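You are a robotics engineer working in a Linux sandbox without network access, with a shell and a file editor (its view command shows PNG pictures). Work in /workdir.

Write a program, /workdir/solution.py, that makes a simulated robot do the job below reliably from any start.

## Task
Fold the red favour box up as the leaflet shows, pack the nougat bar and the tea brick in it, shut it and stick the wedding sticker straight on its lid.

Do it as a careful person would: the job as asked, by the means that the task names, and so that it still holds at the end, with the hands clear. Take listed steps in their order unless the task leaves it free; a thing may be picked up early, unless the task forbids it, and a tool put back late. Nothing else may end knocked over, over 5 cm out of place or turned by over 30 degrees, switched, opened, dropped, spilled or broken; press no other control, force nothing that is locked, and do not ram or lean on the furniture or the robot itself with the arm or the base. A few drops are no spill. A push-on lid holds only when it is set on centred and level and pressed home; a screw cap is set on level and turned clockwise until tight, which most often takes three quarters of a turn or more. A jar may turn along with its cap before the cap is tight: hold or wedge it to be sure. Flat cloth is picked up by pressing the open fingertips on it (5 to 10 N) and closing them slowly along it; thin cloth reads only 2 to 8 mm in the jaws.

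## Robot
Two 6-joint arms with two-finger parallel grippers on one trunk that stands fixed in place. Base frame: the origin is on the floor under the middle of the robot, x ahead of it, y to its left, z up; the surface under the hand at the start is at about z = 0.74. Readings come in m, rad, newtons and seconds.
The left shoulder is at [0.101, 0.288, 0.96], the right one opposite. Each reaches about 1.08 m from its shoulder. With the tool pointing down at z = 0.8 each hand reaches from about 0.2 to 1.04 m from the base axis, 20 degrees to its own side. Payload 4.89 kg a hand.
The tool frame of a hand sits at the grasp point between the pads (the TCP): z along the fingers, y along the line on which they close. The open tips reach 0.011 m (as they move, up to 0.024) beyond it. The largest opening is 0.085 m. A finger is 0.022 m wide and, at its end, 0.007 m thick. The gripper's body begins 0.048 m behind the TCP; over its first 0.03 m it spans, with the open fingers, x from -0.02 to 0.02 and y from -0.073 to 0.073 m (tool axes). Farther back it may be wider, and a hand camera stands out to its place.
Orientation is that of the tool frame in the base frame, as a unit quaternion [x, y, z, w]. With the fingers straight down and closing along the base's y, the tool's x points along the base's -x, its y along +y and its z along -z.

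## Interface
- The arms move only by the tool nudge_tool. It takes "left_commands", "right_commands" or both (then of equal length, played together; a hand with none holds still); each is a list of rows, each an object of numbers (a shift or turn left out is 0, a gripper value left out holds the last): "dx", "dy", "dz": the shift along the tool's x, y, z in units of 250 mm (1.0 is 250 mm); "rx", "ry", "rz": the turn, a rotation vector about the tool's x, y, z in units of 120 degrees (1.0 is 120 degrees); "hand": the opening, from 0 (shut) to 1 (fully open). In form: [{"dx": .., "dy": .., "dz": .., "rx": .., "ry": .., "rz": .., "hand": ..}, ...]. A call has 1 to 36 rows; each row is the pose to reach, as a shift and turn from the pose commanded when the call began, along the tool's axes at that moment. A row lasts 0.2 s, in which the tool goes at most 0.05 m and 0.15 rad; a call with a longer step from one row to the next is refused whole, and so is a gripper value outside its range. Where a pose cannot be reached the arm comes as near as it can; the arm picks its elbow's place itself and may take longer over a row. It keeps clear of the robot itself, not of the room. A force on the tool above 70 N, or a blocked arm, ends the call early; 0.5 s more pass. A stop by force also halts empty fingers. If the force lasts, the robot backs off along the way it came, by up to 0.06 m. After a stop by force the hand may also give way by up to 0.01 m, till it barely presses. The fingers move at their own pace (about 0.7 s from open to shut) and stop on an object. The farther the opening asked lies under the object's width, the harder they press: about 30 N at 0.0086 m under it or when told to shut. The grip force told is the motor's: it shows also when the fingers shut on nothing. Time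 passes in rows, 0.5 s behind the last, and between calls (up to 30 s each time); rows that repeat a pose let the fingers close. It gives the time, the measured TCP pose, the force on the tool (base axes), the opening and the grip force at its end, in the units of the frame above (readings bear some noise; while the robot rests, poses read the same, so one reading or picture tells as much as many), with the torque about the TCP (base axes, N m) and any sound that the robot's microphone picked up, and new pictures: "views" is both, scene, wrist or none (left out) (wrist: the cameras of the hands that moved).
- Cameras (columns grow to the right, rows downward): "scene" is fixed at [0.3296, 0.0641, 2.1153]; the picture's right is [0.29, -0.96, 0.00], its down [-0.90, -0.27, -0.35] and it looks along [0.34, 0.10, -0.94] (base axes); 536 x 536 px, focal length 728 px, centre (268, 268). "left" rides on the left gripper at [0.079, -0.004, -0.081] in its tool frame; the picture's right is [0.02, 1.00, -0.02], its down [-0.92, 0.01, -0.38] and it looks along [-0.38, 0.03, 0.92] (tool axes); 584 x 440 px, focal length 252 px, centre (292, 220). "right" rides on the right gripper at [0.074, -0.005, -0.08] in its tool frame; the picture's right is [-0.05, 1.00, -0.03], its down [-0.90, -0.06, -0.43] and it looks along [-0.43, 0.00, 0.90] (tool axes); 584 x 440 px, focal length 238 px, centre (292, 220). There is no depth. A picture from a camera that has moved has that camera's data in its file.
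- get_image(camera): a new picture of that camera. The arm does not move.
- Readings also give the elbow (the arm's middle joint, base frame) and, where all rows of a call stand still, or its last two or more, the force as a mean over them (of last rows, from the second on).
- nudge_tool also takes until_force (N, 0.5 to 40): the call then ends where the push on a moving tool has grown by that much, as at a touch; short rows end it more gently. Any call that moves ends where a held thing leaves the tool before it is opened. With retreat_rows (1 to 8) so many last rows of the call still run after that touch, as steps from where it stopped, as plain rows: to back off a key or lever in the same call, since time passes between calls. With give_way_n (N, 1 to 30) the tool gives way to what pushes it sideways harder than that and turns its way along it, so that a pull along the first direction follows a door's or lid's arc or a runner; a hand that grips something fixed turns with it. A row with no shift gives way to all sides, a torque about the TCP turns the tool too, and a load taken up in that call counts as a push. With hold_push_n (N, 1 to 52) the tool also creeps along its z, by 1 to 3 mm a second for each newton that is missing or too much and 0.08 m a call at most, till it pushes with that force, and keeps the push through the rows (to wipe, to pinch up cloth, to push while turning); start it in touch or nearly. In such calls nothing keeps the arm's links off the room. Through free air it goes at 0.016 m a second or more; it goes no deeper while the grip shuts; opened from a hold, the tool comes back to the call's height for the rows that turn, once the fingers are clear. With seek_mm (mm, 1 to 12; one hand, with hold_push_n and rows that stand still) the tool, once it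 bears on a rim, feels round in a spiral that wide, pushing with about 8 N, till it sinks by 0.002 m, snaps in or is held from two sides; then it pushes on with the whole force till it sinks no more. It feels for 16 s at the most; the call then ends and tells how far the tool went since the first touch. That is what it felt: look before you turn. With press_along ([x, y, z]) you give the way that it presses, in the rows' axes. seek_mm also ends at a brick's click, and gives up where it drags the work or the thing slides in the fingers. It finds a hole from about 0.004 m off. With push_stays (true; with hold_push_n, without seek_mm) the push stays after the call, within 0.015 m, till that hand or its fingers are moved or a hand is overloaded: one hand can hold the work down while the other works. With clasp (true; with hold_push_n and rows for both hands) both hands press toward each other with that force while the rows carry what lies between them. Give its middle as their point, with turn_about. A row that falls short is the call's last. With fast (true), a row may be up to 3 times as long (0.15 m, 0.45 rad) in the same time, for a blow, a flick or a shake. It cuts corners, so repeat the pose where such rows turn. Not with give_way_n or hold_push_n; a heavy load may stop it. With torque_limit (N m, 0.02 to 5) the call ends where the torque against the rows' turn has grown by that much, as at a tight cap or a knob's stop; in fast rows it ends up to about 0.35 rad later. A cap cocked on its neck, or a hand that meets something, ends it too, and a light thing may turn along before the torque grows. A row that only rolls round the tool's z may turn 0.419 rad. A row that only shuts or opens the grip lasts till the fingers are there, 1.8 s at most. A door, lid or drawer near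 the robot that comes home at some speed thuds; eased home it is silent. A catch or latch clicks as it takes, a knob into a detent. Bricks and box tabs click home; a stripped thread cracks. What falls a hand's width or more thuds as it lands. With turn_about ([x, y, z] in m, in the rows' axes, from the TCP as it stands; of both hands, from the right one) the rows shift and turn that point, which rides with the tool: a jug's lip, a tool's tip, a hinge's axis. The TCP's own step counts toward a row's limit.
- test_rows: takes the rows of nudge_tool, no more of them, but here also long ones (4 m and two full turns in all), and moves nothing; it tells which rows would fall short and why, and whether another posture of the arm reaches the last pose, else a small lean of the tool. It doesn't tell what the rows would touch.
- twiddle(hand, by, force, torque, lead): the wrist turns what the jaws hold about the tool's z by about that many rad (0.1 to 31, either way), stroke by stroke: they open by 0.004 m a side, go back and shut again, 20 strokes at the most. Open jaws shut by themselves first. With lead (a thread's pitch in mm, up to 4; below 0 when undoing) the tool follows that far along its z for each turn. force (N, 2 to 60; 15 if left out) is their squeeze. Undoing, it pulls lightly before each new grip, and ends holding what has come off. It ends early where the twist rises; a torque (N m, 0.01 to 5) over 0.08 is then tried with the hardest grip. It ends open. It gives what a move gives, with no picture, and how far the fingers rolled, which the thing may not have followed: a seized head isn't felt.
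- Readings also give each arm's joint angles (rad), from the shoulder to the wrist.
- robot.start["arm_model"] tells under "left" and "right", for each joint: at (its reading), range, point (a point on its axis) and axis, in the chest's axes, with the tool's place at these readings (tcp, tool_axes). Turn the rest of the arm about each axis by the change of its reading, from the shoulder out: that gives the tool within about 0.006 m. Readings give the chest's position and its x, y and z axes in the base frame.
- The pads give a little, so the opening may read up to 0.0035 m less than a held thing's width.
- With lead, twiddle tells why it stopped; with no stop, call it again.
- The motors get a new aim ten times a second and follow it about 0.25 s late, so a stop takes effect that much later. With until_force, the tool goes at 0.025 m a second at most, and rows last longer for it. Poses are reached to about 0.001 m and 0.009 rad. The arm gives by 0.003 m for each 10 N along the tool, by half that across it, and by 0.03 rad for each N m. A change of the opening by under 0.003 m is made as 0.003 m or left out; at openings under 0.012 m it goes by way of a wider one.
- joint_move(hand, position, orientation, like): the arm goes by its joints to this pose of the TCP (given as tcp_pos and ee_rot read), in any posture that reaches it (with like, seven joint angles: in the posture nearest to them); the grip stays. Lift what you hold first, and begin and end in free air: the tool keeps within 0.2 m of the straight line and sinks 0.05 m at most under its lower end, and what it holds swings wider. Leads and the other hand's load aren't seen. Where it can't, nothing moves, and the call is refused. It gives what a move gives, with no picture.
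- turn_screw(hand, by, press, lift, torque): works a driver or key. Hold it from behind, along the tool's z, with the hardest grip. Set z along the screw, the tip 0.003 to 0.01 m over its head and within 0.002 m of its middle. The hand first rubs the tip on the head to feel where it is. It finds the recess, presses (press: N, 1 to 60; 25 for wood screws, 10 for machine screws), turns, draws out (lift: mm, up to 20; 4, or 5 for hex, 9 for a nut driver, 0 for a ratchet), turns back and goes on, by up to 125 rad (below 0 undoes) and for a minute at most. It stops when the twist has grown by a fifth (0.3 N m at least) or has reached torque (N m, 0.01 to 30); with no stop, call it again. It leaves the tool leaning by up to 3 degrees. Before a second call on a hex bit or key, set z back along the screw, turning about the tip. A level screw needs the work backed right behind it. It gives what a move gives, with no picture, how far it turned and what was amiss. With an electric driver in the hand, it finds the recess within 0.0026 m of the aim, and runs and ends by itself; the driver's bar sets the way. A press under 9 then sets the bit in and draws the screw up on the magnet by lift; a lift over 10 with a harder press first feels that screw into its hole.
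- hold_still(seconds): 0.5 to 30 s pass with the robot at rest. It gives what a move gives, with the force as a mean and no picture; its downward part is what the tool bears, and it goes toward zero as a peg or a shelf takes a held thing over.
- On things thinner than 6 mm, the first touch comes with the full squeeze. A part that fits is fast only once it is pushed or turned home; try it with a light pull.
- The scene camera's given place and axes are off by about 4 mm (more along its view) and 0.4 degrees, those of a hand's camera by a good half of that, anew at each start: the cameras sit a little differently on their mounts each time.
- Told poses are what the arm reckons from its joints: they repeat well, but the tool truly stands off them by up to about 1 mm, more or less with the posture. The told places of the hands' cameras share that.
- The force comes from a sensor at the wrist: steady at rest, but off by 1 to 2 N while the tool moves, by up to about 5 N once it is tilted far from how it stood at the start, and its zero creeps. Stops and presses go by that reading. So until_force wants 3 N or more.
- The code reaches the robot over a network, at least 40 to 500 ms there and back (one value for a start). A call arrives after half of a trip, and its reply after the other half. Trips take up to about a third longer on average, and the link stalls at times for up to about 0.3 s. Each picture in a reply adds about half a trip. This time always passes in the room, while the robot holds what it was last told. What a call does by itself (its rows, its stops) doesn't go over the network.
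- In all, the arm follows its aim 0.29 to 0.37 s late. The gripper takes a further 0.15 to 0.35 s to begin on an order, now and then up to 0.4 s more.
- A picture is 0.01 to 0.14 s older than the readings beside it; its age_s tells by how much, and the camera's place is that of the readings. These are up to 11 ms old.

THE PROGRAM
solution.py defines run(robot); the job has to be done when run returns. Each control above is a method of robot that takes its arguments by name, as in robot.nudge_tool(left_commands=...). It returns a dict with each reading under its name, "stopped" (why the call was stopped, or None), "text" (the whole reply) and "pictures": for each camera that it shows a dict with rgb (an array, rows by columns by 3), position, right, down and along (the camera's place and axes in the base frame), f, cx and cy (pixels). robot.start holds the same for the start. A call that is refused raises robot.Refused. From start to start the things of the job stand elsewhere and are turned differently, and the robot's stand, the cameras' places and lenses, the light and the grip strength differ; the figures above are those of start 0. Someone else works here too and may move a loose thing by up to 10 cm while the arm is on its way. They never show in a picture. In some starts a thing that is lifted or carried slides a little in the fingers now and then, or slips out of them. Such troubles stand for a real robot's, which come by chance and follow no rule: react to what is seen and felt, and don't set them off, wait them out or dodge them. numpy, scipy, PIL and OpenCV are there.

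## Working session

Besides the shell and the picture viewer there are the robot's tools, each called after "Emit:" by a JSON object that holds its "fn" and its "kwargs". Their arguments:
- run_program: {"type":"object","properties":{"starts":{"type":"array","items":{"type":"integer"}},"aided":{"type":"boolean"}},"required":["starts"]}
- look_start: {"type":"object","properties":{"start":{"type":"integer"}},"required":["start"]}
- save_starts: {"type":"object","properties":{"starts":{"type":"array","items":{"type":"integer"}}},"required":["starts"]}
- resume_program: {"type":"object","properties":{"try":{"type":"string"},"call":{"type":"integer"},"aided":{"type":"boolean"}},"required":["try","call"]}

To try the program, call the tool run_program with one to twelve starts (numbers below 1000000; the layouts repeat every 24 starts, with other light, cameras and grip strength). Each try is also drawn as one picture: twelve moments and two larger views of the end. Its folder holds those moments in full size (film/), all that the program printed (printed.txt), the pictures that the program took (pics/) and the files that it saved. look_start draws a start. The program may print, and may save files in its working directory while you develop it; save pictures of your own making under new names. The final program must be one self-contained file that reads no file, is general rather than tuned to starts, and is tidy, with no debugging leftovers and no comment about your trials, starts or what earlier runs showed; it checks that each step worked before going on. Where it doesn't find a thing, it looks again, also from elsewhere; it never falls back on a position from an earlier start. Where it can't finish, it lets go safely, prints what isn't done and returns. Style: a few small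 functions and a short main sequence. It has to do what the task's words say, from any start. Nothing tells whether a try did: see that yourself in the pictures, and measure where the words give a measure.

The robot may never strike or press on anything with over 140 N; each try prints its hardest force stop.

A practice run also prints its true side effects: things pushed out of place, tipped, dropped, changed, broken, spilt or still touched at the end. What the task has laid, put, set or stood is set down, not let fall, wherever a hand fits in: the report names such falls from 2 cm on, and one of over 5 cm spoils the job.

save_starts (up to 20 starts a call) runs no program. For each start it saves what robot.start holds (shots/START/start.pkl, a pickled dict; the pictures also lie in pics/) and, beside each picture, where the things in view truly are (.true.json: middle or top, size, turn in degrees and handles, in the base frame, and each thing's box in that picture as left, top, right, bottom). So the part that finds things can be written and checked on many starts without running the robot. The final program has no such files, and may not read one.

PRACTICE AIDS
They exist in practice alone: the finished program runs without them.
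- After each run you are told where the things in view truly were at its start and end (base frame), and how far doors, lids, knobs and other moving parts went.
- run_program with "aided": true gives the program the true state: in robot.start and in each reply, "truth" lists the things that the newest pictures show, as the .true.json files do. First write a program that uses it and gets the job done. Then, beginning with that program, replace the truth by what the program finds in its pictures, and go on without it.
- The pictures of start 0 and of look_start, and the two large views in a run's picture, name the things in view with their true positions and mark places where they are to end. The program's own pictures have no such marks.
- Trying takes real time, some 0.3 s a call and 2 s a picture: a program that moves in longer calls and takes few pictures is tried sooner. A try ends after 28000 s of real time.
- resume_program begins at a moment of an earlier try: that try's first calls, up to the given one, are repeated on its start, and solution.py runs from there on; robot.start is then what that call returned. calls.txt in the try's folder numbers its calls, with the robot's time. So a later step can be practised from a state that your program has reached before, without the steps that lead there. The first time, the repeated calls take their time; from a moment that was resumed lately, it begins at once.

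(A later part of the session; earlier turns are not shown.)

```bash
cd /workdir; cat src/c_*.py
```

```text
RED = .55
BAR, BAR_ON_EDGE, STICKER, FEEDER = (140, 42, 20), (140, 20, 42), (76, 60, .4), (118, 120, 75)


class View:
    """A picture with its camera's place. The error of that place (a turn and a shift) is learnt from the blank."""

    def __init__(self, picture, error, hands=()):
        rgb = picture['rgb'].astype(np.float32)
        self.place, self.axes = np.array(picture['position']) * 1000, np.array([picture[k] for k in ('right', 'down', 'along')])
        self.f, self.centre, self.error = picture['f'], np.array([picture['cx'], picture['cy']]) - .5, error
        self.logs = np.log(rgb + 8)
        r, g, b = self.logs.transpose(2, 0, 1)
        self.colour = np.dstack([r - g, b - g, g / 4])
        self.redness, self.paint, self.light = r - g, rgb[..., 0] - 1.2 * rgb[..., 1], rgb[..., 1]
        self.tint = np.maximum(np.log((rgb[..., 0] + 1) / (rgb[..., 1] + 1)), -.2)
        self.lit, self.hidden = np.clip(rgb.max(2) / 20 - .5, 0, 1), np.zeros(g.shape, np.uint8)
        for part in (part for hand in hands for part in hand.parts()):
            part = part[self.depth(part) > 12]
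            if len(part) > 2:
                cv2.fillConvexPoly(self.hidden, cv2.convexHull(np.int32(self.pixels(part))), 1)
        self.red = np.float32((self.redness > RED) - .5) * (1 - self.hidden)

    def depth(self, points):
        return (points - self.place) @ self.axes[2]

    def pixels(self, points):
        a, b, c = np.radians(self.error[:3])
        seen = (points - self.place) @ (self.axes.T @ [[1, c, -b], [-c, 1, a], [b, -a, 1]]) + self.error[3:]
        return self.centre + self.f * seen[..., :2] / np.maximum(seen[..., 2:], 1)

    def rays(self, pixels):
        return (pixels - self.centre) / self.f @ self.axes[:2] + self.axes[2]

    def point(self, pixel, height):
        """The point at this height that shows at this pixel."""
        aim = np.array(pixel, float)
        for _ in range(3):
            ray = self.rays(aim)
            point = self.place + ray * (height - self.place[2]) / ray[2]
            aim += pixel - self.pixels(point)
        return point

    def from_above(self, image, frame, half, cell):
        """The image laid on the frame's plane: rows along x, columns along y."""
        x, y = np.meshgrid(*[np.arange(-(h // cell), h // cell + 1) * cell for h in half], indexing='ij')
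        return sample(image, self.pixels(frame.world(np.dstack([x, y, 0 * x]))))

    def shown(self, shape):
        """The shape's faces that are turned to the camera: index of the first corner, corners, normal, colour."""
        first, axes = 0, shape.axes
        for corners, normal, painted in shape.faces():
            corners, normal = shape.origin + corners @ axes.T, axes @ normal
            if (corners[0] - self.place) @ normal < 0 and self.depth(corners).min() > 12:
                yield first, corners, normal, painted
            first += len(corners)

    def silhouette(self, shape, margin=0):
        covered = np.pad(0 * self.red, margin)
        for corners, _, _ in shape.faces():
            ring = round_about(shape.world(corners))
            if (self.depth(ring) > 12).any():
                cv2.fillPoly(covered, [np.int32(self.pixels(ring[self.depth(ring) > 12]) + margin + .5)], 1)
        return covered

    def edges(self, shape, step=5):
        """Points at which the shape's colour should end: two corners, the share between them, the way out."""
        faces, ends, shares, outs, at = list(self.shown(shape)), [], [], [], []
        for first, corners, _, _ in (face for face in faces if face[3]):
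            ring = self.pixels(corners)
            turn = np.sign(cv2.contourArea(np.float32(ring), True))
            for i, j in zip(range(len(ring)), np.roll(range(len(ring)), -1)):
                run = ring[j] - ring[i]
                count = int(min(np.linalg.norm(corners[j] - corners[i]) / step, np.linalg.norm(run) / 2))
                for share in (np.arange(count) + .5) / max(count, 1):
                    ends.append((first + i, first + j))
                    shares.append(share)
                    at.append(ring[i] + share * run)
                    outs.append(turn * unit([run[1], -run[0]]))
        ends, shares, outs, at = np.int32(ends).reshape(-1, 2), np.array(shares), np.reshape(outs, (-1, 2)), np.reshape(at, (-1, 2))
        if not len(at):
            return ends, shares, outs
        probes = np.stack([at - 1.5 * outs, at + 1.5 * outs])
        rays, nearest, colour = self.rays(probes), np.full(probes.shape[:2], np.inf), np.zeros(probes.shape[:2], bool)
        for _, corners, normal, painted in faces:
            depth = (corners[0] - self.place) @ normal / np.minimum(rays @ normal, -1e-9)
            hit = inside(probes, self.pixels(corners)) & (depth < nearest)
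            nearest[hit], colour[hit] = depth[hit], painted
        keep = colour[0] & ~colour[1] & (sample(1 - self.hidden, probes, cv2.BORDER_CONSTANT) > 0).all(0)
        return ends[keep], shares[keep], outs[keep]

    def profiles(self, image, at, outs, reach):
        """The image across each edge point, from inside to outside, in half pixels."""
        across = at[:, None] + outs[:, None] * np.arange(-reach, reach + .25, .5)[:, None]
        return sum(sample(image, across + k * outs[:, None, ::-1] * [1, -1]) for k in (-1.5, 0, 1.5)) / 3


def sample(image, pixels, border=cv2.BORDER_REPLICATE):
    return cv2.remap(image, np.float32(pixels), None, cv2.INTER_LINEAR, borderMode=border)


def inside(points, ring):
    (x, y), a, b = np.moveaxis(points[..., None, :], -1, 0), ring.T, np.roll(ring, 1, 0).T
    crossing = ((a[1] > y) != (b[1] > y)) & (x < a[0] + (y - a[1]) * (b[0] - a[0]) / (b[1] - a[1] + 1e-9))
    return crossing.sum(-1) % 2 == 1


def red_edge(profile):
    """How sharp the step out of red card is along a profile, and how surely it is one."""
    paint, redness = profile('paint'), profile('redness')
    return paint[:, 2:-6] - paint[:, 6:-2], np.clip((redness[:, :-8] - redness[:, 8:] - .1) / .3, 0, 1)


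def white_edge(profile):
    light = profile('light')
    return light[:, 2:-6] - light[:, 6:-2], np.clip(np.log((light[:, :-8] + 8) / (light[:, 8:] + 8)) / .4 - .5, 0, 1)


def any_edge(profile):
    colour = profile('colour')
    sharp, broad = (np.linalg.norm(d, axis=2) for d in (colour[:, 2:-6] - colour[:, 6:-2], colour[:, :-8] - colour[:, 8:]))
    return sharp, np.clip((broad - .04) / .08, 0, 1)


def corners_of(shape):
    return shape.world(np.concatenate([face[0] for face in shape.faces()]))


def along_edges(corners, ends, shares):
    return corners[ends[:, 0]] + (corners[ends[:, 1]] - corners[ends[:, 0]]) * shares[:, None]


def measure(view, shape, corners, kind, within):
    """Seeks each edge of the shape within so many mm; gives the points, where they show, and how surely."""
    ends, shares, outs = view.edges(shape)
    if not len(ends):
        return ends, shares, outs, shares, shares
    points = along_edges(corners, ends, shares)
    at, reach = view.pixels(points), np.clip(within * view.f / view.depth(points), 1.5, 40)
    most = np.ceil(reach.max())
    sharp, sure = kind(lambda name: view.profiles(getattr(view, name), at, outs, most + 2))
    offsets = np.arange(-most, most + .25, .5)
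    strength = np.maximum(sharp, 0) * sure
    best = (np.sqrt(strength) * np.maximum(1 - (offsets / (reach[:, None] + .5)) ** 4, 0)).argmax(1)
    weights = strength ** 2 * (abs(offsets - offsets[best, None]) <= 1) + 1e-9
    found = (at * outs).sum(1) + (weights * offsets).sum(1) / weights.sum(1)
    return ends, shares, outs, found, sure[np.arange(len(best)), best]


def support(views, shape, kind, within=1.5):
    """How many of the shape's edge points show where they should, and how many should show."""
    corners = corners_of(shape)
    sure = np.concatenate([measure(view, shape, corners, kind, within)[4] for view in views])
    return sure.sum(), len(sure)


def fit(views, shape, kind, unknowns, ranges=(12, 7, 4, 2.5)):
    """Moves the unknowns, each (holder, key, spread), till the shape's edges lie on those in the pictures."""
    def misses(corners):
        return np.concatenate([found - (view.pixels(along_edges(corners, ends, shares)) * outs).sum(1)
                               for view, (ends, shares, outs, found, _) in zip(views, seen)])

    spreads, moved = np.array([spread for _, _, spread in unknowns], float), np.zeros(len(unknowns))
    for within in ranges:
        corners = corners_of(shape)
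        seen = [measure(view, shape, corners, kind, within) for view in views]
        miss, sure, slopes = misses(corners), np.concatenate([s[4] for s in seen]), []
        for holder, key, _ in unknowns:
            holder[key] += .01
            slopes.append((miss - misses(corners_of(shape))) / .01)
            holder[key] -= .01
        slopes, step = np.array(slopes), 0 * moved
        for scale in np.geomspace(within, .7, 10):
            weighted = slopes * sure / (1 + ((miss - step @ slopes) / scale) ** 2) ** 2 / 6
            step = np.linalg.solve(weighted @ slopes.T + np.diag(spreads ** -2), weighted @ miss - moved / spreads ** 2)
        moved += step
        for (holder, key, _), change in zip(unknowns, step):
            holder[key] += change


def placing(shape, spread=10):
    return [(shape.origin, 0, spread), (shape.origin, 1, spread), (vars(shape), 'yaw', spread / 2)]


def seek_box(view, box):
    """A copy of the box, put where its shape covers the most red."""
    def match(yaw):
        shape = view.silhouette(box.placed(box.origin, yaw), 100)
        x, y, w, h = cv2.boundingRect(np.uint8(shape))
        _, most, _, where = cv2.minMaxLoc(cv2.matchTemplate(np.pad(view.red, 100), shape[y:y + h, x:x + w], cv2.TM_CCORR))
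        return most, yaw, np.subtract(where, (x, y))

    _, yaw, shift = max(map(match, box.yaw + np.arange(-40, 41, 5)))
    return box.placed(view.point(view.pixels(box.origin) + shift, box.origin[2]), yaw)


def settle(views, box, flaps, swings):
    """Fits the box's place and flaps to the views, and tells how well they then agree."""
    def agreement(folds=()):
        box.folds.update(folds)
        seen, due = support(views, box, red_edge)
        return seen - .3 * due + sum((view.red * view.silhouette(box)).sum() for view in views) / 40

    def folds(spread):
        return [(box.folds, flap, spread if flap in flaps else 3) for flap in box.folds]

    if len(swings):
        fit(views, box, red_edge, placing(box, 6) + folds(.01), (10, 5))
        first, expected = flaps[0], box.folds[flaps[0]]
        box.folds[first] = expected + max(swings, key=lambda swing: agreement({first: expected + swing}) - abs(swing) / 20)
    fit(views, box, red_edge, placing(box, 6) + folds(10), (5, 4, 2.5) if len(swings) else (12, 7, 4, 2.5))
    return agreement()


def find_blank(view, table):
    box = Box((750, 0, table), 0, (190, 113, 63))
    count, labels, stats, middles = cv2.connectedComponentsWithStats(np.uint8(cv2.blur(view.redness, (5, 5)) > RED))
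    if count < 2:
        return None
    largest = 1 + stats[1:, cv2.CC_STAT_AREA].argmax()
    middle, best = view.point(middles[largest], table), (0,)
    shape = np.zeros((151, 151), np.float32)
    for corners, _, _ in box.faces():
        cv2.fillPoly(shape, [np.int32(corners[:, 1::-1] / 4 + 75.5)], 1)
    for yaw in range(-90, 90, 3):
        frame = Frame(middle, yaw)
        red = np.float32(view.from_above(view.redness, frame, (460, 460), 4) > RED)
        _, most, _, (column, row) = cv2.minMaxLoc(cv2.matchTemplate(red, shape, cv2.TM_CCORR) / shape.sum())
        best = max(best, (most, yaw, frame.world([4 * row - 160, 4 * column - 160, 0])))
    if best[0] < .7:
        return None
    _, box.yaw, box.origin = best
    fit([view], box, red_edge, placing(box) + [(vars(box), key, 8) for key in 'LWH'], (20, 12, 7, 4))
    return box


def find_table_edge(view, box):
    """A frame on the table's front edge, x into the table: the longest straight line at which its tint ends."""
    def step(yaw):
        frame = Frame(box.origin, yaw)
        colour = view.from_above(view.colour, frame, (300, 420), 2)[:135]
        inner, outer = colour[4:], colour[:-4]
        sharp = np.minimum(np.linalg.norm(inner - outer, axis=2), .2) * (inner[..., 2] > outer[..., 2])
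        steps = (sharp * np.exp(-np.linalg.norm(inner[..., :2] - tint, axis=2) / .4) * (outer[..., 0] < RED)).mean(1)
        steps = np.convolve(steps, [1, 2, 1], 'same')
        return steps.max(), yaw, frame.world((2 * steps.argmax() - 296) * X)

    ground = view.from_above(view.colour, Frame(box.world(150 * X), box.yaw), (150, 330), 6)
    tint = np.median(ground[ground[..., 0] < RED], axis=0)[:2]
    _, yaw, place = max(map(step, span(-45, 45, .5)))
    return Frame(place, yaw)


def bare_table(colour):
    """Marks the large smooth patches of the table's tint in a picture taken from above."""
    colour = cv2.GaussianBlur(colour, (0, 0), 1)
    smooth = np.linalg.norm(cv2.morphologyEx(colour, cv2.MORPH_GRADIENT, np.ones((3, 3))), axis=2) < .06
    tint = np.median(colour[smooth & (colour[..., 2] >= np.median(colour[smooth, 2]))], axis=0)
    plain = smooth & (np.linalg.norm((colour - tint)[..., :2], axis=2) < .13)
    _, labels, stats, _ = cv2.connectedComponentsWithStats(np.uint8(plain), connectivity=4)
    return np.float32((stats[:, cv2.CC_STAT_AREA] > 150)[labels] & plain)


def bar_likeness(colour, long, wide):
    """How much each cell looks like the middle of a bar that lies along the columns, with bare table round it."""
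    bare = np.maximum(bare_table(colour), cv2.blur(colour[..., 0], (3, 3)) > .7)
    covered, near, far = (cv2.boxFilter(bare, -1, (2 * (wide + k) + 1, 2 * (long + k) + 1), normalize=False) for k in (-1, 5, 8))
    free = (far - near) / (12 * (long + wide + 14))
    colour = np.dstack([colour, .15 * cv2.dilate(bare, np.ones((3, 3)))])
    side, end, whole = (cv2.blur(colour, window) for window in ((3, long), (2 * wide - 1, 3), (2 * wide - 1, long)))
    steps, fits = [], covered < .4 * long * wide
    for a in (1, -1):
        inner = np.roll(whole, a * long // 2, 0)
        fits &= (inner[..., 0] < .7) & (inner[..., 2] > 1)
        steps.append(np.linalg.norm(np.roll(end, a * (long - 2), 0) - np.roll(end, a * (long + 3), 0), axis=2))
        for b in (1, -1):
            rim, outer = (np.roll(side, (a * long // 2, b * k), (0, 1)) for k in (wide - 2, wide + 3))
            steps.append(np.minimum(np.linalg.norm(rim - outer, axis=2), np.linalg.norm(inner - outer, axis=2)))
    return np.sqrt(np.min(steps, 0) * np.mean(steps, 0)) * fits * free ** 2


def seek_bars(view, middle, half, cell=3):
    """The bars about this point of the ground, the plainest first."""
    found = []
    for size, odds in ((BAR, 1), (BAR_ON_EDGE, .6)):
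        for yaw in range(-150, 30, 5):
            frame = Frame(middle + size[2] * Z, yaw)
            score = odds * bar_likeness(view.from_above(view.colour, frame, (half, half), cell), *[round(k / 2 / cell) for k in size[:2]])
            while score.max() > .125:
                _, most, _, (column, row) = cv2.minMaxLoc(score)
                place = frame.world([cell * (row - half // cell), cell * (column - half // cell), -size[2] / 2])
                found.append((most, Block(place, yaw, size)))
                cv2.circle(score, (column, row), 12, 0, -1)
    bars = []
    for _, bar in sorted(found, key=lambda entry: -entry[0]):
        if all((abs(other.local(bar.origin))[:2] > (90, 35)).any() for other in bars):
            bars.append(bar)
    return bars


def seek_sticker(view, middle, half):
    """The bright sticker on the dark top of its feeder, about this point of the table: (score, sticker)."""
    pattern = np.full((57, 53), .6, np.float32)
    pattern[13:52, 6:47], pattern[5:30, 16:37] = 0, 1

    def match(yaw):
        frame = Frame(middle + FEEDER[2] * Z, yaw)
        light = np.log(np.maximum(view.from_above(view.light, frame, (half, half), 3), 70))
        _, most, _, (column, row) = cv2.minMaxLoc(cv2.matchTemplate(light, pattern, cv2.TM_CCOEFF_NORMED))
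        return most, Block(frame.world([3 * (row + 17 - half // 3), 3 * (column + 26 - half // 3), 0]), yaw, STICKER)

    return max(map(match, range(-90, 90, 5)), key=lambda entry: entry[0])


def seek_patch(view, evidence, pattern, about, half, turn):
    """Where the pattern, a mm to a cell, gathers the most evidence near a frame: (mean evidence, frame)."""
    def match(yaw):
        frame = Frame(about.origin, yaw)
        sums = cv2.matchTemplate(view.from_above(np.float32(evidence), frame, half, 1), np.float32(pattern), cv2.TM_CCORR)
        _, most, _, (column, row) = cv2.minMaxLoc(sums)
        x, y = np.array([row, column]) - np.subtract(sums.shape, 1) / 2
        return most / pattern.clip(0).sum(), Frame(frame.world([x, y, 0]), yaw)

    return max(map(match, about.yaw + span(-turn, turn, 1.5)), key=lambda entry: entry[0])


def seek_outline(view, block):
    """A copy of the block, put where the outline of its top shows; None if it does not show near its place."""
    long, wide, high = block.size
    pattern = np.pad(np.pad(np.pad(np.zeros((int(long) - 2, int(wide) - 2)), 1, constant_values=1), 6), 1, constant_values=-.7)
    sharp = np.linalg.norm(cv2.morphologyEx(cv2.GaussianBlur(view.logs, (0, 0), .8), cv2.MORPH_GRADIENT, np.ones((3, 3))), axis=2)
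    score, top = seek_patch(view, np.tanh(sharp / .4) * (1 - view.hidden), pattern, Frame(block.world(high / 2 * Z), block.yaw),
                            (long / 2 + 80, wide / 2 + 62), 36)
    if score > .25 and top.near(block, 22, 13):
        return Block(top.world(-high / 2 * Z), top.yaw, block.size)


class Job:
    """The robot's hands, and what its cameras have found."""

    def __init__(self, robot):
        self.robot, readings = robot, dict(robot.start)
        self.hand = {side: Hand(robot, side, readings) for side in SIDES}
        self.errors = {camera: np.zeros(6) for camera in ('scene', 'left', 'right')}
        self.box, self.edge, self.tints = None, None, {}

    def view(self, camera):
        picture = self.robot.get_image(camera=camera)['pictures'][camera]
        return View(picture, self.errors[camera], self.hand.values())

    def outlooks(self, side):
        """The scene as it shows now; then, with that hand elsewhere, the scene and what the hand sees."""
        yield self.view('scene')
        hand, back = self.hand[side], (self.hand[side].tip(WORLD), self.hand[side].axes(WORLD))
        for x, y in ((420, 480), (700, 480), (720, 250)):
            hand.move(WORLD, ((*back[0][:2], 1030),), ((x, side * y, 1030), tool(0, -15), 85), STILL)
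            views = self.view('scene'), self.view(hand.name)
            hand.move(WORLD, ((*back[0][:2], 1030), back[1]), back)
            yield from views

    def find(self, what, side, seek):
        for view in self.outlooks(side):
            found = seek(view)
            if found:
                return found
        raise Trouble(f'{what} is not to be seen')

    def park(self):
        for side, hand in self.hand.items():
            hand.move(WORLD, ((400, side * 400, 960), tool(), 85))

    def examine(self, box):
        """Gives close views of the blank from both hands, and the table's height as felt through the card."""
        views = []
        for side, hand in self.hand.items():
            for pose in (((0, side * 130, 150), tool(0, -10)), ((10, side * 90, 90), tool(-90 * side, -15))):
                hand.move(box, pose, STILL, STILL)
                views.append(self.view(hand.name))
            hand.move(box, ((-60, side * 200, 130), tool(0, -5)))
        hand = max(self.hand.values(), key=lambda hand: hand.slack(box, Z, tool()))
        hand.move(box, (70 * Z, tool(), 0), (25 * Z,))
        check(hand.touch(box, -45 * Z, 4), 'the table is not under the hand')
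        hand.push(box, -Z, 4, *[STILL] * 4, push_stays=True)
        table = hand.tip(WORLD)[2] - CARD
        hand.move(box, (100 * Z,))
        return views, table

    def survey(self):
        """Finds the blank, and learns its size and the cameras' errors while it lies still."""
        def blank():
            self.park()
            return self.find('the box', LEFT, lambda view: find_blank(view, 740))

        box = blank()
        for _ in range(4):
            views, table = self.examine(box)
            before, box = box, blank()
            if box.near(before, 2, .7):
                break
        scene = self.view('scene')
        box.origin = scene.point(scene.pixels(box.origin), table)
        cameras = [(error, k, (.4, .4, .4, 4, 4, 8)[k] * (1 if name == 'scene' else .6))
                   for name, error in self.errors.items() for k in range(6)]
        unknowns = placing(box, 30) + [(vars(box), key, 8) for key in 'LWH'] + cameras
        fit([scene, *views], box, red_edge, unknowns, (30, 20, 12, 7, 4, 2.5))
        self.box, self.edge = box, find_table_edge(scene, box)

    def look(self, *flaps, swings=()):
        """Finds how the box now lies and how these flaps stand; the first may be off by any of the swings."""
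        views = [self.view(camera) for camera in self.errors]
        boxes = [self.box, seek_box(views[0], self.box)]
        if boxes[1].near(self.box, 6, 6):
            del boxes[1]
        vars(self.box).update(vars(max(boxes, key=lambda box: settle(views, box, flaps, swings))))

    def angle(self, flap, expected, least, most=180):
        self.box.folds[flap] = expected
        self.look(flap, swings=span(least - expected, min(most - expected, 24), 4))
        self.box.folds[flap] = min(self.box.folds[flap], most)
        return self.box.folds[flap]

    def loose_bars(self, count):
        """So many bars on the table, the pink one first."""
        def seek(view):
            bars = [bar for bar in seek_bars(view, self.edge.world([250, 200, 0]), 540)
                    if 0 < self.edge.local(bar.origin)[0] < 500 and not self.in_box(bar)][:count]
            return len(bars) == count and sorted(bars, key=lambda bar: -view.from_above(view.redness, bar, (50, 9), 3).mean())

        return self.find('a bar', LEFT, seek)

    def in_box(self, bar):
        return (abs(self.box.local(bar.origin))[:2] < (self.box.W / 2, self.box.L / 2)).all()

    def bar_near(self, bar):
        """The bar as the left hand sees it from close by; None if it is no longer there."""
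        view = self.view('left')
        bar = seek_outline(view, bar)
        if bar:
            tints, lit = (view.from_above(image, bar, (64, 15), 2) for image in (view.tint, view.lit))
            tint = np.median(tints[lit >= np.median(lit)])
            self.tints[tint > .12] = tint
        return bar

    def packed_bars(self):
        """The middles of the tops of the bars that the left hand sees in the box, the hindmost first."""
        view, box = self.view('left'), self.box
        opening = Block(box.world(box.H * Z), box.yaw, (box.W - 8, box.L - 20, 1))
        weight, middle = view.silhouette(opening) * view.lit * (1 - view.hidden), Frame(box.world((CARD + BAR[2]) * Z), box.yaw - 90)
        found = [seek_patch(view, weight * np.maximum(1 - ((view.tint - tint) / .3) ** 2, -.5), np.ones(BAR[:2]), middle,
                            (box.L / 2 + 6, box.W / 2 + 6), 30) for tint in self.tints.values()]
        return sorted((box.local(top.origin) for score, top in found if score > .1), key=lambda place: -place[0])

    def sticker(self):
        def seek(view):
            score, sticker = seek_sticker(view, self.edge.world([250, -250, 0]), 480)
            return score > .55 and sticker

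        return self.find('the sticker', RIGHT, seek)

    def sticker_near(self, sticker):
        """The sticker as the right hand sees it from close by; None if it is no longer there."""
        view = self.view('right')
        sticker = seek_outline(view, sticker)
        if sticker:
            fit([view], sticker, white_edge, placing(sticker, 6), (4, 2, 2))
        return sticker

    def stuck_sticker(self, spot):
        """The sticker as the left hand sees it on the lid; None if it is not there."""
        view, box = self.view('left'), self.box
        lid = view.silhouette(Block(box.world(box.H * Z), box.yaw, (box.W, box.L, 1))) * view.lit * (1 - view.hidden)
        score, top = seek_patch(view, lid * np.sign(.5 - view.tint), np.ones(STICKER[:2]), spot, (70, 110), 45)
        if score > .1:
            sticker = Block(top.origin, top.yaw, STICKER)
            fit([view], sticker, white_edge, placing(sticker, 6), (4, 2, 2))
            return sticker

    def on_feeder(self, sticker):
        score, seen = seek_sticker(self.view('scene'), sticker.origin - FEEDER[2] * Z, 130)
        return score > .55 and seen.near(sticker, 10, 8)
```

```bash
cd /workdir; cat src/e_*.py; cat dev/spy.py; cat mk.sh mkd.sh; cat ed.py
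```

```text
def round_the_lid(job, bar, height):
    """The way between the left end of the box and a bar."""
    box = job.box
    (x, y, _), clear = box.local(bar.origin), box.L / 2 + 125
    return [((-35, clear, height),), ((min(x, 170), max(y, clear), height),)]


def drag(hand, frame, depth, to, axes=None):
    """Comes down on a bar's top and draws it along."""
    if hand.touch(frame, -depth * Z):
        hand.push(frame, -Z, 5, *[STILL] * 3, push_stays=True)
        hand.push(frame, -Z, 5, ((*to[:2], hand.tip(frame)[2]), axes), STILL, step=3)
    hand.shift(frame, 15 * Z)


def way_out(job, bar, others):
    """The shift that brings the bar to where the hand can stand upright over it; nil if it lies well."""
    box, hand = job.box, job.hand[LEFT]
    carton = Block(box.world(35 * X), box.yaw, (box.W + 75, box.L, 1))

    def cost(shift):
        halfway, moved = (Frame(bar.origin + part * shift, bar.yaw) for part in (.5, 1))
        return (crowding(halfway, [carton, *others], [(-75, 75, 26)]) + crowding(moved, [carton], [(-45, 45, 80)])
                + crowding(moved, [carton, *others], [(-75, 75, 26), (-30, 30, 55)]) * 2
                + max(20 - hand.slack(moved, Z, tool()), 0) / 2 + max(45 - job.edge.local(moved.origin)[0], 0)
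                + np.linalg.norm(shift) / 20 + 10 * shift.any())

    return min((rot(Z, turn) @ X * far for far in span(0, 260, 20) for turn in span(0, 345, 15)), key=cost)


def pick_bar(job, bar, *others):
    """Takes the bar across its middle; not if it has been moved, or has first to be drawn nearer."""
    hand, shift = job.hand[LEFT], way_out(job, bar, others)
    if shift.any():
        nearer = np.clip(-140 - hand.slack(bar, Z, tool()), 0, 55) * unit(bar.local(hand.shoulder))[0]
        top = bar.world([nearer, 0, bar.size[2] / 2])
        hand.move(WORLD, (top + 70 * Z, tool(job.box.yaw - 90), 0), (top + 15 * Z,))
        drag(hand, WORLD, 24, top + shift)
        return False
    hand.move(bar, (80 * Z, tool(), 85), (50 * Z,), STILL)
    bar = job.bar_near(bar)
    if not bar:
        return False
    hand.move(bar, ((bar.size[2] / 2 + 15) * Z, tool(), bar.size[1] + 18))
    if hand.touch(bar, -27 * Z, 5):
        return False
    hand.move(bar, (None, None, bar.size[1] - 4), *[STILL] * 5)
    hand.shift(bar, 32 * Z, step=10)
    return holds_bar(hand)


def holds_bar(hand):
    return hand.width > hand.gap + 1.3


def set_bar_down(job, x):
    """Carries the bar low to the box's end, over its wall, and lowers it until it meets something."""
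    box, hand = job.box, job.hand[LEFT]
    near, far = round_the_lid(job, Frame(hand.tip(WORLD)), hand.tip(box)[2])
    high, lean = hand.tip(box)[2] + box.H - 10, np.clip(-x - 5.5, 0, 11)
    hand.move(box, far, (*near, tool(-90)), step=20)
    job.rep('carried', 'l', [1])
    hand.move(box, ((-30, box.L / 2 + 100, high),), ((-30, 0, high), tool(-90, lean)), step=20)
    job.rep('over', 'l', [1])
    if holds_bar(hand):
        hand.move(box, ((x, 0, high - 12),), step=10)
        hand.touch(box, -(box.H + 15) * Z, 7)
        job.rep('down', 'l', [1])
        hand.move(box, (hand.tip(box) + Z, None, hand.width + 7), *[STILL] * 4)
        hand.move(box, ((x + 20 * sin(lean), 0, max(50, hand.tip(box)[2])),), ((-25, 0, high),), step=10)


def look_into_box(job):
    job.hand[LEFT].move(job.box, ((-25, -15, job.box.H + 25), tool(-90, 0, 15), 0), STILL, STILL)
    return job.packed_bars()


def slide_bar(job, middle, x):
    """Draws a packed bar to this place across the box, and to the middle along it."""
    box, hand = job.box, job.hand[LEFT]
    place = middle - 10 * X
    hand.move(box, ((min(place[0], 0), place[1], box.H + 15), tool(-90, -place[0] / 2)))
    hand.move(box, (place + 22 * Z,), step=5, until_force=5)
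    drag(hand, box, 30, (x - 10, 0), tool(-90, 5 - x / 2))
    hand.move(box, ((-20, 0, box.H + 20),), step=15)


def pack(job):
    """The first bar is laid in the middle and slid to the back wall; the second is laid in front of it."""
    box, hand, packed = job.box, job.hand[LEFT], []
    job.look()
    hold_rim(job, RIGHT, 15)
    for _ in range(20):
        astray = [place for place in packed if abs(place[1]) > max(box.L / 2 - 87, 3)]
        if len(packed) == 1 and packed[0][0] < box.W / 2 - 27:
            slide_bar(job, packed[0], box.W / 2 - 12)
        elif astray:
            slide_bar(job, astray[0], astray[0][0])
        elif len(packed) < 2:
            stand_by(job, LEFT)
            bars = job.loose_bars(2 - len(packed))
            hand.move(box, *round_the_lid(job, bars[0], 125))
            if not pick_bar(job, *bars):
                let_go(hand, box, 125)
                hand.move(box, *round_the_lid(job, Frame(hand.tip(WORLD)), 125)[::-1])
                continue
            set_bar_down(job, min(packed[0][0] - 43, box.W / 2 - 68) if packed else 0)
        else:
            stand_by(job, LEFT)
            return leave_box(job, RIGHT)
        packed = look_into_box(job)
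    raise Trouble('the bars are not both in the box')


def peel_sticker(job):
    """Pinches the end that overhangs the feeder and peels the rest off upward."""
    box, hand = job.box, job.hand[RIGHT]
    for _ in range(5):
        hand.move(box, ((-150, -230, 150), tool(0, -25), 85))
        sticker = job.sticker()
        hand.move(sticker, ((-50, 0, 70), tool(45, -25)), ((-10, 0, 50), tool(90, -25)), STILL)
        sticker = job.sticker_near(sticker)
        if not sticker:
            continue
        hand.move(sticker, ((-55, 0, 16), tool(90, -58), 30))
        if hand.move(sticker, ((-50, 0, 7),), ((-25, 0, 7),), step=5, until_force=6):
            hand.move(sticker, ((-60, 0, 7),), ((-60, 0, 70),), step=10)
            continue
        hand.move(sticker, (None, None, 0), *[STILL] * 6)
        job.rep('pinched', 'r', [-1])
        hand.move(sticker, ((-17, 0, 22), tool(90, -52)), ((-10, 0, 41),), step=2, turn=3)
        hand.move(sticker, ((-15, 0, 75),), step=5)
        job.rep('peeled', 'r', [-1])
        hand.move(box, ((-60, -box.L / 2 - 70, box.H + 86), tool(90, -60)), step=15)
        job.rep('borne', 'rs', [-1])
        if not job.on_feeder(sticker):
            return
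    raise Trouble('the sticker does not come off its feeder')


def aim_sticker(job):
    """Brings the sticker over the spot of the lid that the leaflet shows, and gives that spot."""
    box, hand = job.box, job.hand[RIGHT]
    for _ in range(4):
        job.look()
        before, aside = Frame(box.origin, box.yaw), hand.tip(WORLD)
        spot = Frame(box.world([0, -20, box.H + 1]), box.yaw)
        hand.move(spot, ((-15, 0, 85), tool(90, -66)), step=15)
        job.look()
        job.rep('aloft', 'rsl', [-1])
        if box.near(before, 5, 2):
            return spot
        hand.move(WORLD, (aside,), step=15)
    raise Trouble('the box does not lie still')


def lay_sticker(job, spot):
    """Sets the sticker's far edge on the lid and lays it down; the other hand keeps it there."""
    hand, other = job.hand[RIGHT], job.hand[LEFT]
    hand.move(spot, ((-11, 0, 55),), *[((38 - 62.5 * cos(a), 0, 62.5 * sin(a)),) for a in span(38, 9, 4)], step=5)
    other.move(spot, ((28, 40, 50), tool(-90, 0, 15), 0))
    bear_on(other, spot, 28 * X, None, 0, 12)
    hand.move(spot, (hand.tip(spot) + [2, 0, 4], None, 12), STILL, STILL, STILL)
    hand.shift(spot, -33 * X, step=1.5)
    hand.shift(spot, [-20, -120, 90])
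    other.shift(spot, 15 * Z)


def stick_on(job):
    """Puts the sticker on the lid and presses it on all over."""
    box, hand = job.box, job.hand[LEFT]
    peel_sticker(job)
    spot = aim_sticker(job)
    lay_sticker(job, spot)
    for x in (28, 9, -9, -28):
        for y in (-15, 15):
            hand.move(spot, ((x, y, 8), tool(-90)), ((x, y, 2),))
            hand.push(spot, -Z, 12, *[STILL] * 8)
            hand.shift(spot, 12 * Z)
    hand.move(spot, ((0, -45, 50), tool(-90), 85), STILL, STILL)
    job.look('lid')
    sticker = job.stuck_sticker(spot)
    check(sticker, 'the sticker is not on the lid')
    check(abs(sticker.yaw - box.yaw) < 5, 'the sticker is not straight')


import pickle, sys, copy, time
np.set_printoptions(precision=1, suppress=True, linewidth=200)
def log(*a, to='log.txt'):
    with open(to, 'a') as f: f.write(' '.join(map(str, a)) + '\n')
NAMES = {'front wall': ('wall', -1), 'back wall': ('wall', 1), 'lid': 'lid', 'tuck flap': 'tuck'}
SHORT = {('wall', -1): 'F', ('wall', 1): 'B', 'lid': 'lid', 'tuck': 'tuck'}
for _n, _s in (('left', 1), ('right', -1)):
    for _k, _f, _a in (('front ear', ('ear', -1), 'fe'), ('back ear', ('ear', 1), 'be'), ('outer wall', ('outer',), 'o'), ('wall top', ('rim',), 't'), ('inner wall', ('inner',), 'i'), ('lid wing', ('wing',), 'w')):
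        NAMES[f'{_n} {_k}'] = (*_f, _s); SHORT[(*_f, _s)] = _n[0].upper() + _a
def caller(skip=()):
    f = sys._getframe(2)
    while f.f_code.co_name in ('f', 'nudge', 'move', 'shift', 'touch', 'push', 'press', 'grip', 'wait', 'view', 'look', 'angle', '<listcomp>', *skip): f = f.f_back
    return f'{f.f_code.co_name}:{f.f_lineno}'
class Spy:
    def __init__(s, robot):
        s.r = robot; s.start = robot.start; s.Refused = robot.Refused; s.n = 0; s.T = {}; s.note(robot.start); s.job = None
    def note(s, o):
        for k in o.get('truth') or []: s.T[k['name'].replace('red favour box ', '')] = dict(k, n=s.n)
    def __getattr__(s, name):
        def f(**kw):
            s.n += 1
            o = getattr(s.r, name)(**kw)
            if o.get('pictures'): s.note(o); s.pic = list(o['pictures'].values())[0]
            st = o.get('stopped') or ''; who = caller()
            if st and TOUCHED not in st and (LOST not in st or 'bar' in who or 'stick' in who): log(f'  #{s.n} {who} stopped:', st[:110])
            for l in o.get('text', '').split('\n'):
                if any(w in l.lower() for w in ('heard', 'short', 'crack')): log(f'  #{s.n} {who}', l[:160])
            if name == 'nudge_tool' and s.job.box:
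                h = s.job.hand[1 if 'left_commands' in kw else -1]; h.readings.update(o); B = s.job.box
                log(f'#{s.n} {who}', "%s:%.0f,%.0f,%.1f f%.0f,%.0f,%.0f g%.1f" % (h.name[0], *h.tip(B), *h.force(B), h.width), 'T' * (TOUCHED in st) + 'L' * (LOST in st), to='trace.txt')
            return o
        return f
PlainJob = Job
class Job(PlainJob):
    FIX = False; TOL = 6
    def __init__(s, robot):
        super().__init__(Spy(robot)); s.robot.job = s; s.kept = []; s.was = {}; s.trueH = None
    def view(s, camera):
        v = super().view(camera); p = s.robot.pic
        s.kept.append(dict({k: p[k] for k in p if k != 'rgb'}, camera=camera, png=cv2.imencode('.png', p['rgb'])[1], hidden=cv2.imencode('.png', v.hidden)[1]))
        return v
    def state(s): return copy.deepcopy(dict(box=vars(s.box) if s.box else None, errors=s.errors, tints=s.tints, edge=vars(s.edge) if s.edge else None, n=s.robot.n))
    def resume(s, *paths):
        tip = s.hand[1].tip(WORLD) + s.hand[-1].tip(WORLD)
        s.restore(min(('/workdir/runs/' + p for p in paths), key=lambda p: np.linalg.norm(sum(h[0] for h in pickle.load(open(p, 'rb'))['hands'].values()) - tip)))
    def restore(s, path):
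        d = pickle.load(open(path, 'rb'))['after']; s.box = Box(Z, 0, Z); vars(s.box).update(d['box']); s.errors = d['errors']; s.tints = d.get('tints', {}); s.edge = Frame(**d['edge']); s.robot.n = d['n']
        s.hand[1].wait(.5)
        for h in s.hand.values(): h.gap = h.width if h.width > 4 else 0
    def fresh(s, n0): return {k: v for k, v in s.robot.T.items() if v['n'] > n0}
    def record(s, name, fn, *args, **kw):
        s.kept = []; before = s.state(); out = None
        try: out = fn(*args, **kw)
        finally:
            T = s.fresh(before['n'])
            pickle.dump(dict(before=before, after=s.state(), args=[vars(a) if isinstance(a, Frame) else a for a in args], kw=kw, pics=s.kept, T=T, allT=s.robot.T,
                             hands={d: (h.tip(WORLD), h.axes(WORLD), h.width) for d, h in s.hand.items()}), open(f'{s.robot.n:04d}_{name}.pkl', 'wb'))
        return out, T
    def true_pose(s, T):
        b = T['red favour box']; yaw = (b['yaw'] + 180) % 180 - 90
        if 'left outer wall' in T and 'right outer wall' in T:
            d = np.subtract(T['left outer wall']['pivot'], T['right outer wall']['pivot']); yaw = np.degrees(np.arctan2(-d[0], d[1]))
        return np.array(b['centre']) * 1000 - 1.5 * Z, yaw, b['tilt']
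    def changes(s, T, flaps=()):
        now = {NAMES[k]: v['now'] for k, v in T.items() if k in NAMES}
        out = [f'{SHORT[k]}={v:.0f}' for k, v in now.items() if k not in flaps and abs(v - s.was.get(k, 0)) > s.TOL]
        s.was.update({k: v for k, v in now.items() if k in flaps or abs(v - s.was.get(k, 0)) > s.TOL})
        return now, ' '.join(sorted(out))
    def survey(s):
        _, T = s.record('survey', super().survey); B = s.box
        if T:
            o, yaw, _ = s.true_pose(T); P = lambda k: np.array(T[k]['pivot']) * 1000
            H = np.mean([np.linalg.norm(P(a + ' wall top') - P(a + ' outer wall')) for a in ('left', 'right') if a + ' wall top' in T and a + ' outer wall' in T])
            log('survey err', B.origin - o, f'{B.yaw - yaw:.1f}', 'LWH', np.array([B.L, B.W, B.H]), np.array([B.L, B.W, B.H]) - [*np.array(T['red favour box']['size'][:2]) * 1000, H])
        else: log('survey', B.origin, f'{B.yaw:.1f}', np.array([B.L, B.W, B.H]))
    def look(s, *flaps, **kw):
        B = s.box; was = Frame(B.origin, B.yaw)
        out, T = s.record('look', super().look, *flaps, **kw); now, ch = s.changes(T, flaps); t = []
        d = was.local(B.origin)
        if np.hypot(*d[:2]) > 5 or abs(B.yaw - was.yaw) > 2: t.append('mv %.0f,%.0f/%.0f' % (*d[:2], B.yaw - was.yaw))
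        if 'red favour box' in T:
            o, yaw, tilt = s.true_pose(T); e = -B.local(o); bad = np.hypot(*e[:2]) > 3 or abs(B.yaw - yaw) > 1.6
            if np.hypot(*e[:2]) > 2.4 or abs(B.yaw - yaw) > 1.2: t.append('err %.1f,%.1f/%.1f' % (*e[:2], B.yaw - yaw) + '!!' * int(bad))
            if tilt or e[2] < -3: t.append(f'tilt{tilt}/z{-e[2]:.0f}')
            if bad and s.FIX: B.origin[:2], B.yaw = o[:2], yaw
        for k in flaps:
            bad = k in now and abs(B.folds[k] - now[k]) > 7
            t.append(f'{SHORT[k]}={B.folds[k]:.0f}' + (f'({now[k]:.0f})' if k in now else '') + '!!' * int(bad))
            if bad and s.FIX: B.folds[k] = now[k]
        if t or ch: log(f'#{s.robot.n}', caller().split(':')[0], *t, '|' * bool(ch), ch)
        return out
    def rep(s, tag, cams='', hands=()):
        n0 = s.robot.n; B = s.box
        if s.robot.T: s.record('rep', lambda tag: [s.view({'s': 'scene', 'l': 'left', 'r': 'right'}[c]) for c in cams], tag)
        T = s.fresh(n0); t = []
        if 'red favour box' in T:
            o, yaw, tilt = s.true_pose(T); e = B.local(o)
            if np.linalg.norm(e) > 4 or abs(yaw - B.yaw) > 1.6: t.append('box %.0f,%.0f,%.0f/%.0f/%d' % (*e, yaw - B.yaw, tilt))
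        for k in ('nougat bar', 'tea brick', 'wedding sticker'):
            if k in T and np.linalg.norm(np.array(T[k]['centre']) * 1000 - s.hand[hands[0]].tip(WORLD)) < 110 and tag not in ('pressed', 'shut', 'held'):
                t.append('%s %.0f,%.0f,%.0f/%.0f/%d' % (k[0], *B.local(np.array(T[k]['centre']) * 1000), (T[k]['yaw'] - B.yaw) % 180 - 90, T[k]['tilt']))
        log(f' #{s.robot.n}', tag, *["%.0f,%.0f,%.0f f%.0f,%.0f,%.0f g%.0f" % (*h.tip(B), *h.force(B), h.width) for h in (s.hand[d] for d in hands)], *t, s.changes(T)[1])
    def compare(s, what, found, T, names, add=0):
        for f in found:
            c = [(np.linalg.norm(np.array(T[k]['centre']) * 1000 - f.origin), k) for k in names if k in T] if f else []
            if not c: log(f'#{s.robot.n}', what, f and f.origin.round()); continue
            k = min(c)[1]; e = -f.local(np.array(T[k]['centre']) * 1000); a = (f.yaw - T[k]['yaw'] - add + 90) % 180 - 90
            if np.linalg.norm(e) > (4 if 'near' in what else 10) or abs(a) > (1.5 if 'near' in what else 7): log(f'#{s.robot.n}', what, k[:3], 'err', e, f'{a:.1f}')
    def loose_bars(s, *a):
        out, T = s.record('bars', super().loose_bars, *a); s.compare('bars', out, T, ('nougat bar', 'tea brick')); return out
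    def bar_near(s, *a):
        out, T = s.record('barnear', super().bar_near, *a); s.compare('bar near', [out], T, ('nougat bar', 'tea brick')); return out
    def packed_bars(s):
        out, T = s.record('packed', super().packed_bars)
        log(f'#{s.robot.n} in box', *['%.0f,%.0f' % tuple(b[:2]) for b in out], '|', *['%s %.0f,%.0f,%.0f' % (k[0], *p) for k in ('nougat bar', 'tea brick') if k in T for p in [s.box.local(np.array(T[k]['centre']) * 1000)] if np.hypot(*p[:2]) < 120])
        return out
    def stuck_sticker(s, *a):
        out, T = s.record('stuck', super().stuck_sticker, *a); B = s.box; k = T.get('wedding sticker')
        log(f'#{s.robot.n} stuck', out and '%.0f,%.0f/%.1f' % (*B.local(out.origin)[:2], out.yaw - B.yaw), k and '(%.0f,%.0f/%.0f/%d)' % (*B.local(np.array(k['centre']) * 1000)[:2], (k['yaw'] - B.yaw) % 180 - 90, k['tilt']) or ''); return out
    def sticker(s):
        out, T = s.record('sticker', super().sticker); s.compare('sticker', [out], T, ('wedding sticker',), 90); return out
    def sticker_near(s, *a):
        out, T = s.record('stnear', super().sticker_near, *a); s.compare('sticker near', [out], T, ('wedding sticker',), 90); return out
def run(robot):
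    t0 = time.time()
    try:
        main(robot); log('DONE', round(time.time() - t0))
    except Exception as e:
        import traceback
        log('EXC', repr(e), [f'{f.name}:{f.lineno}' for f in traceback.extract_tb(e.__traceback__)][2:])
def main(robot):
    job = Job(robot); job.survey(); fold_box(job); pack(job); shut_lid(job); stick_on(job); job.park()
#!/bin/bash
# final build
cd /workdir; cat src/[a-f]_*.py | grep -v 'job\.rep(' > solution.py; python3 -m py_compile solution.py
#!/bin/bash
# development build: the sources plus the spy
cd /workdir; cat src/[a-e]_*.py dev/spy.py "$@" > solution.py; python3 -m py_compile solution.py
def sub(path, *pairs):
    s = open(path).read()
    for a, b in zip(pairs[::2], pairs[1::2]):
        assert s.count(a) == 1, (s.count(a), a)
        s = s.replace(a, b)
    open(path, 'w').write(s)
def fn(path, name, text):
    """replaces a top-level function or a method"""
    import re
    s = open(path).read()
    m = list(re.finditer(r'^( *)def %s\(' % name, s, re.M)); assert len(m) == 1, (name, len(m)); m = m[0]
    ind = len(m[1]); e = re.compile(r'\n+(?= {0,%d}\S)|\n*\Z' % ind).search(s, m.end())
    new = text.strip('\n')
    open(path, 'w').write(s[:m.start()] + new + s[e.start():] if new else s[:m.start()] + s[e.end():])
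A, B, C, D, E = ['/workdir/src/' + n for n in ('a_motion.py', 'b_box.py', 'c_sight.py', 'd_fold.py', 'e_pack.py')]
```

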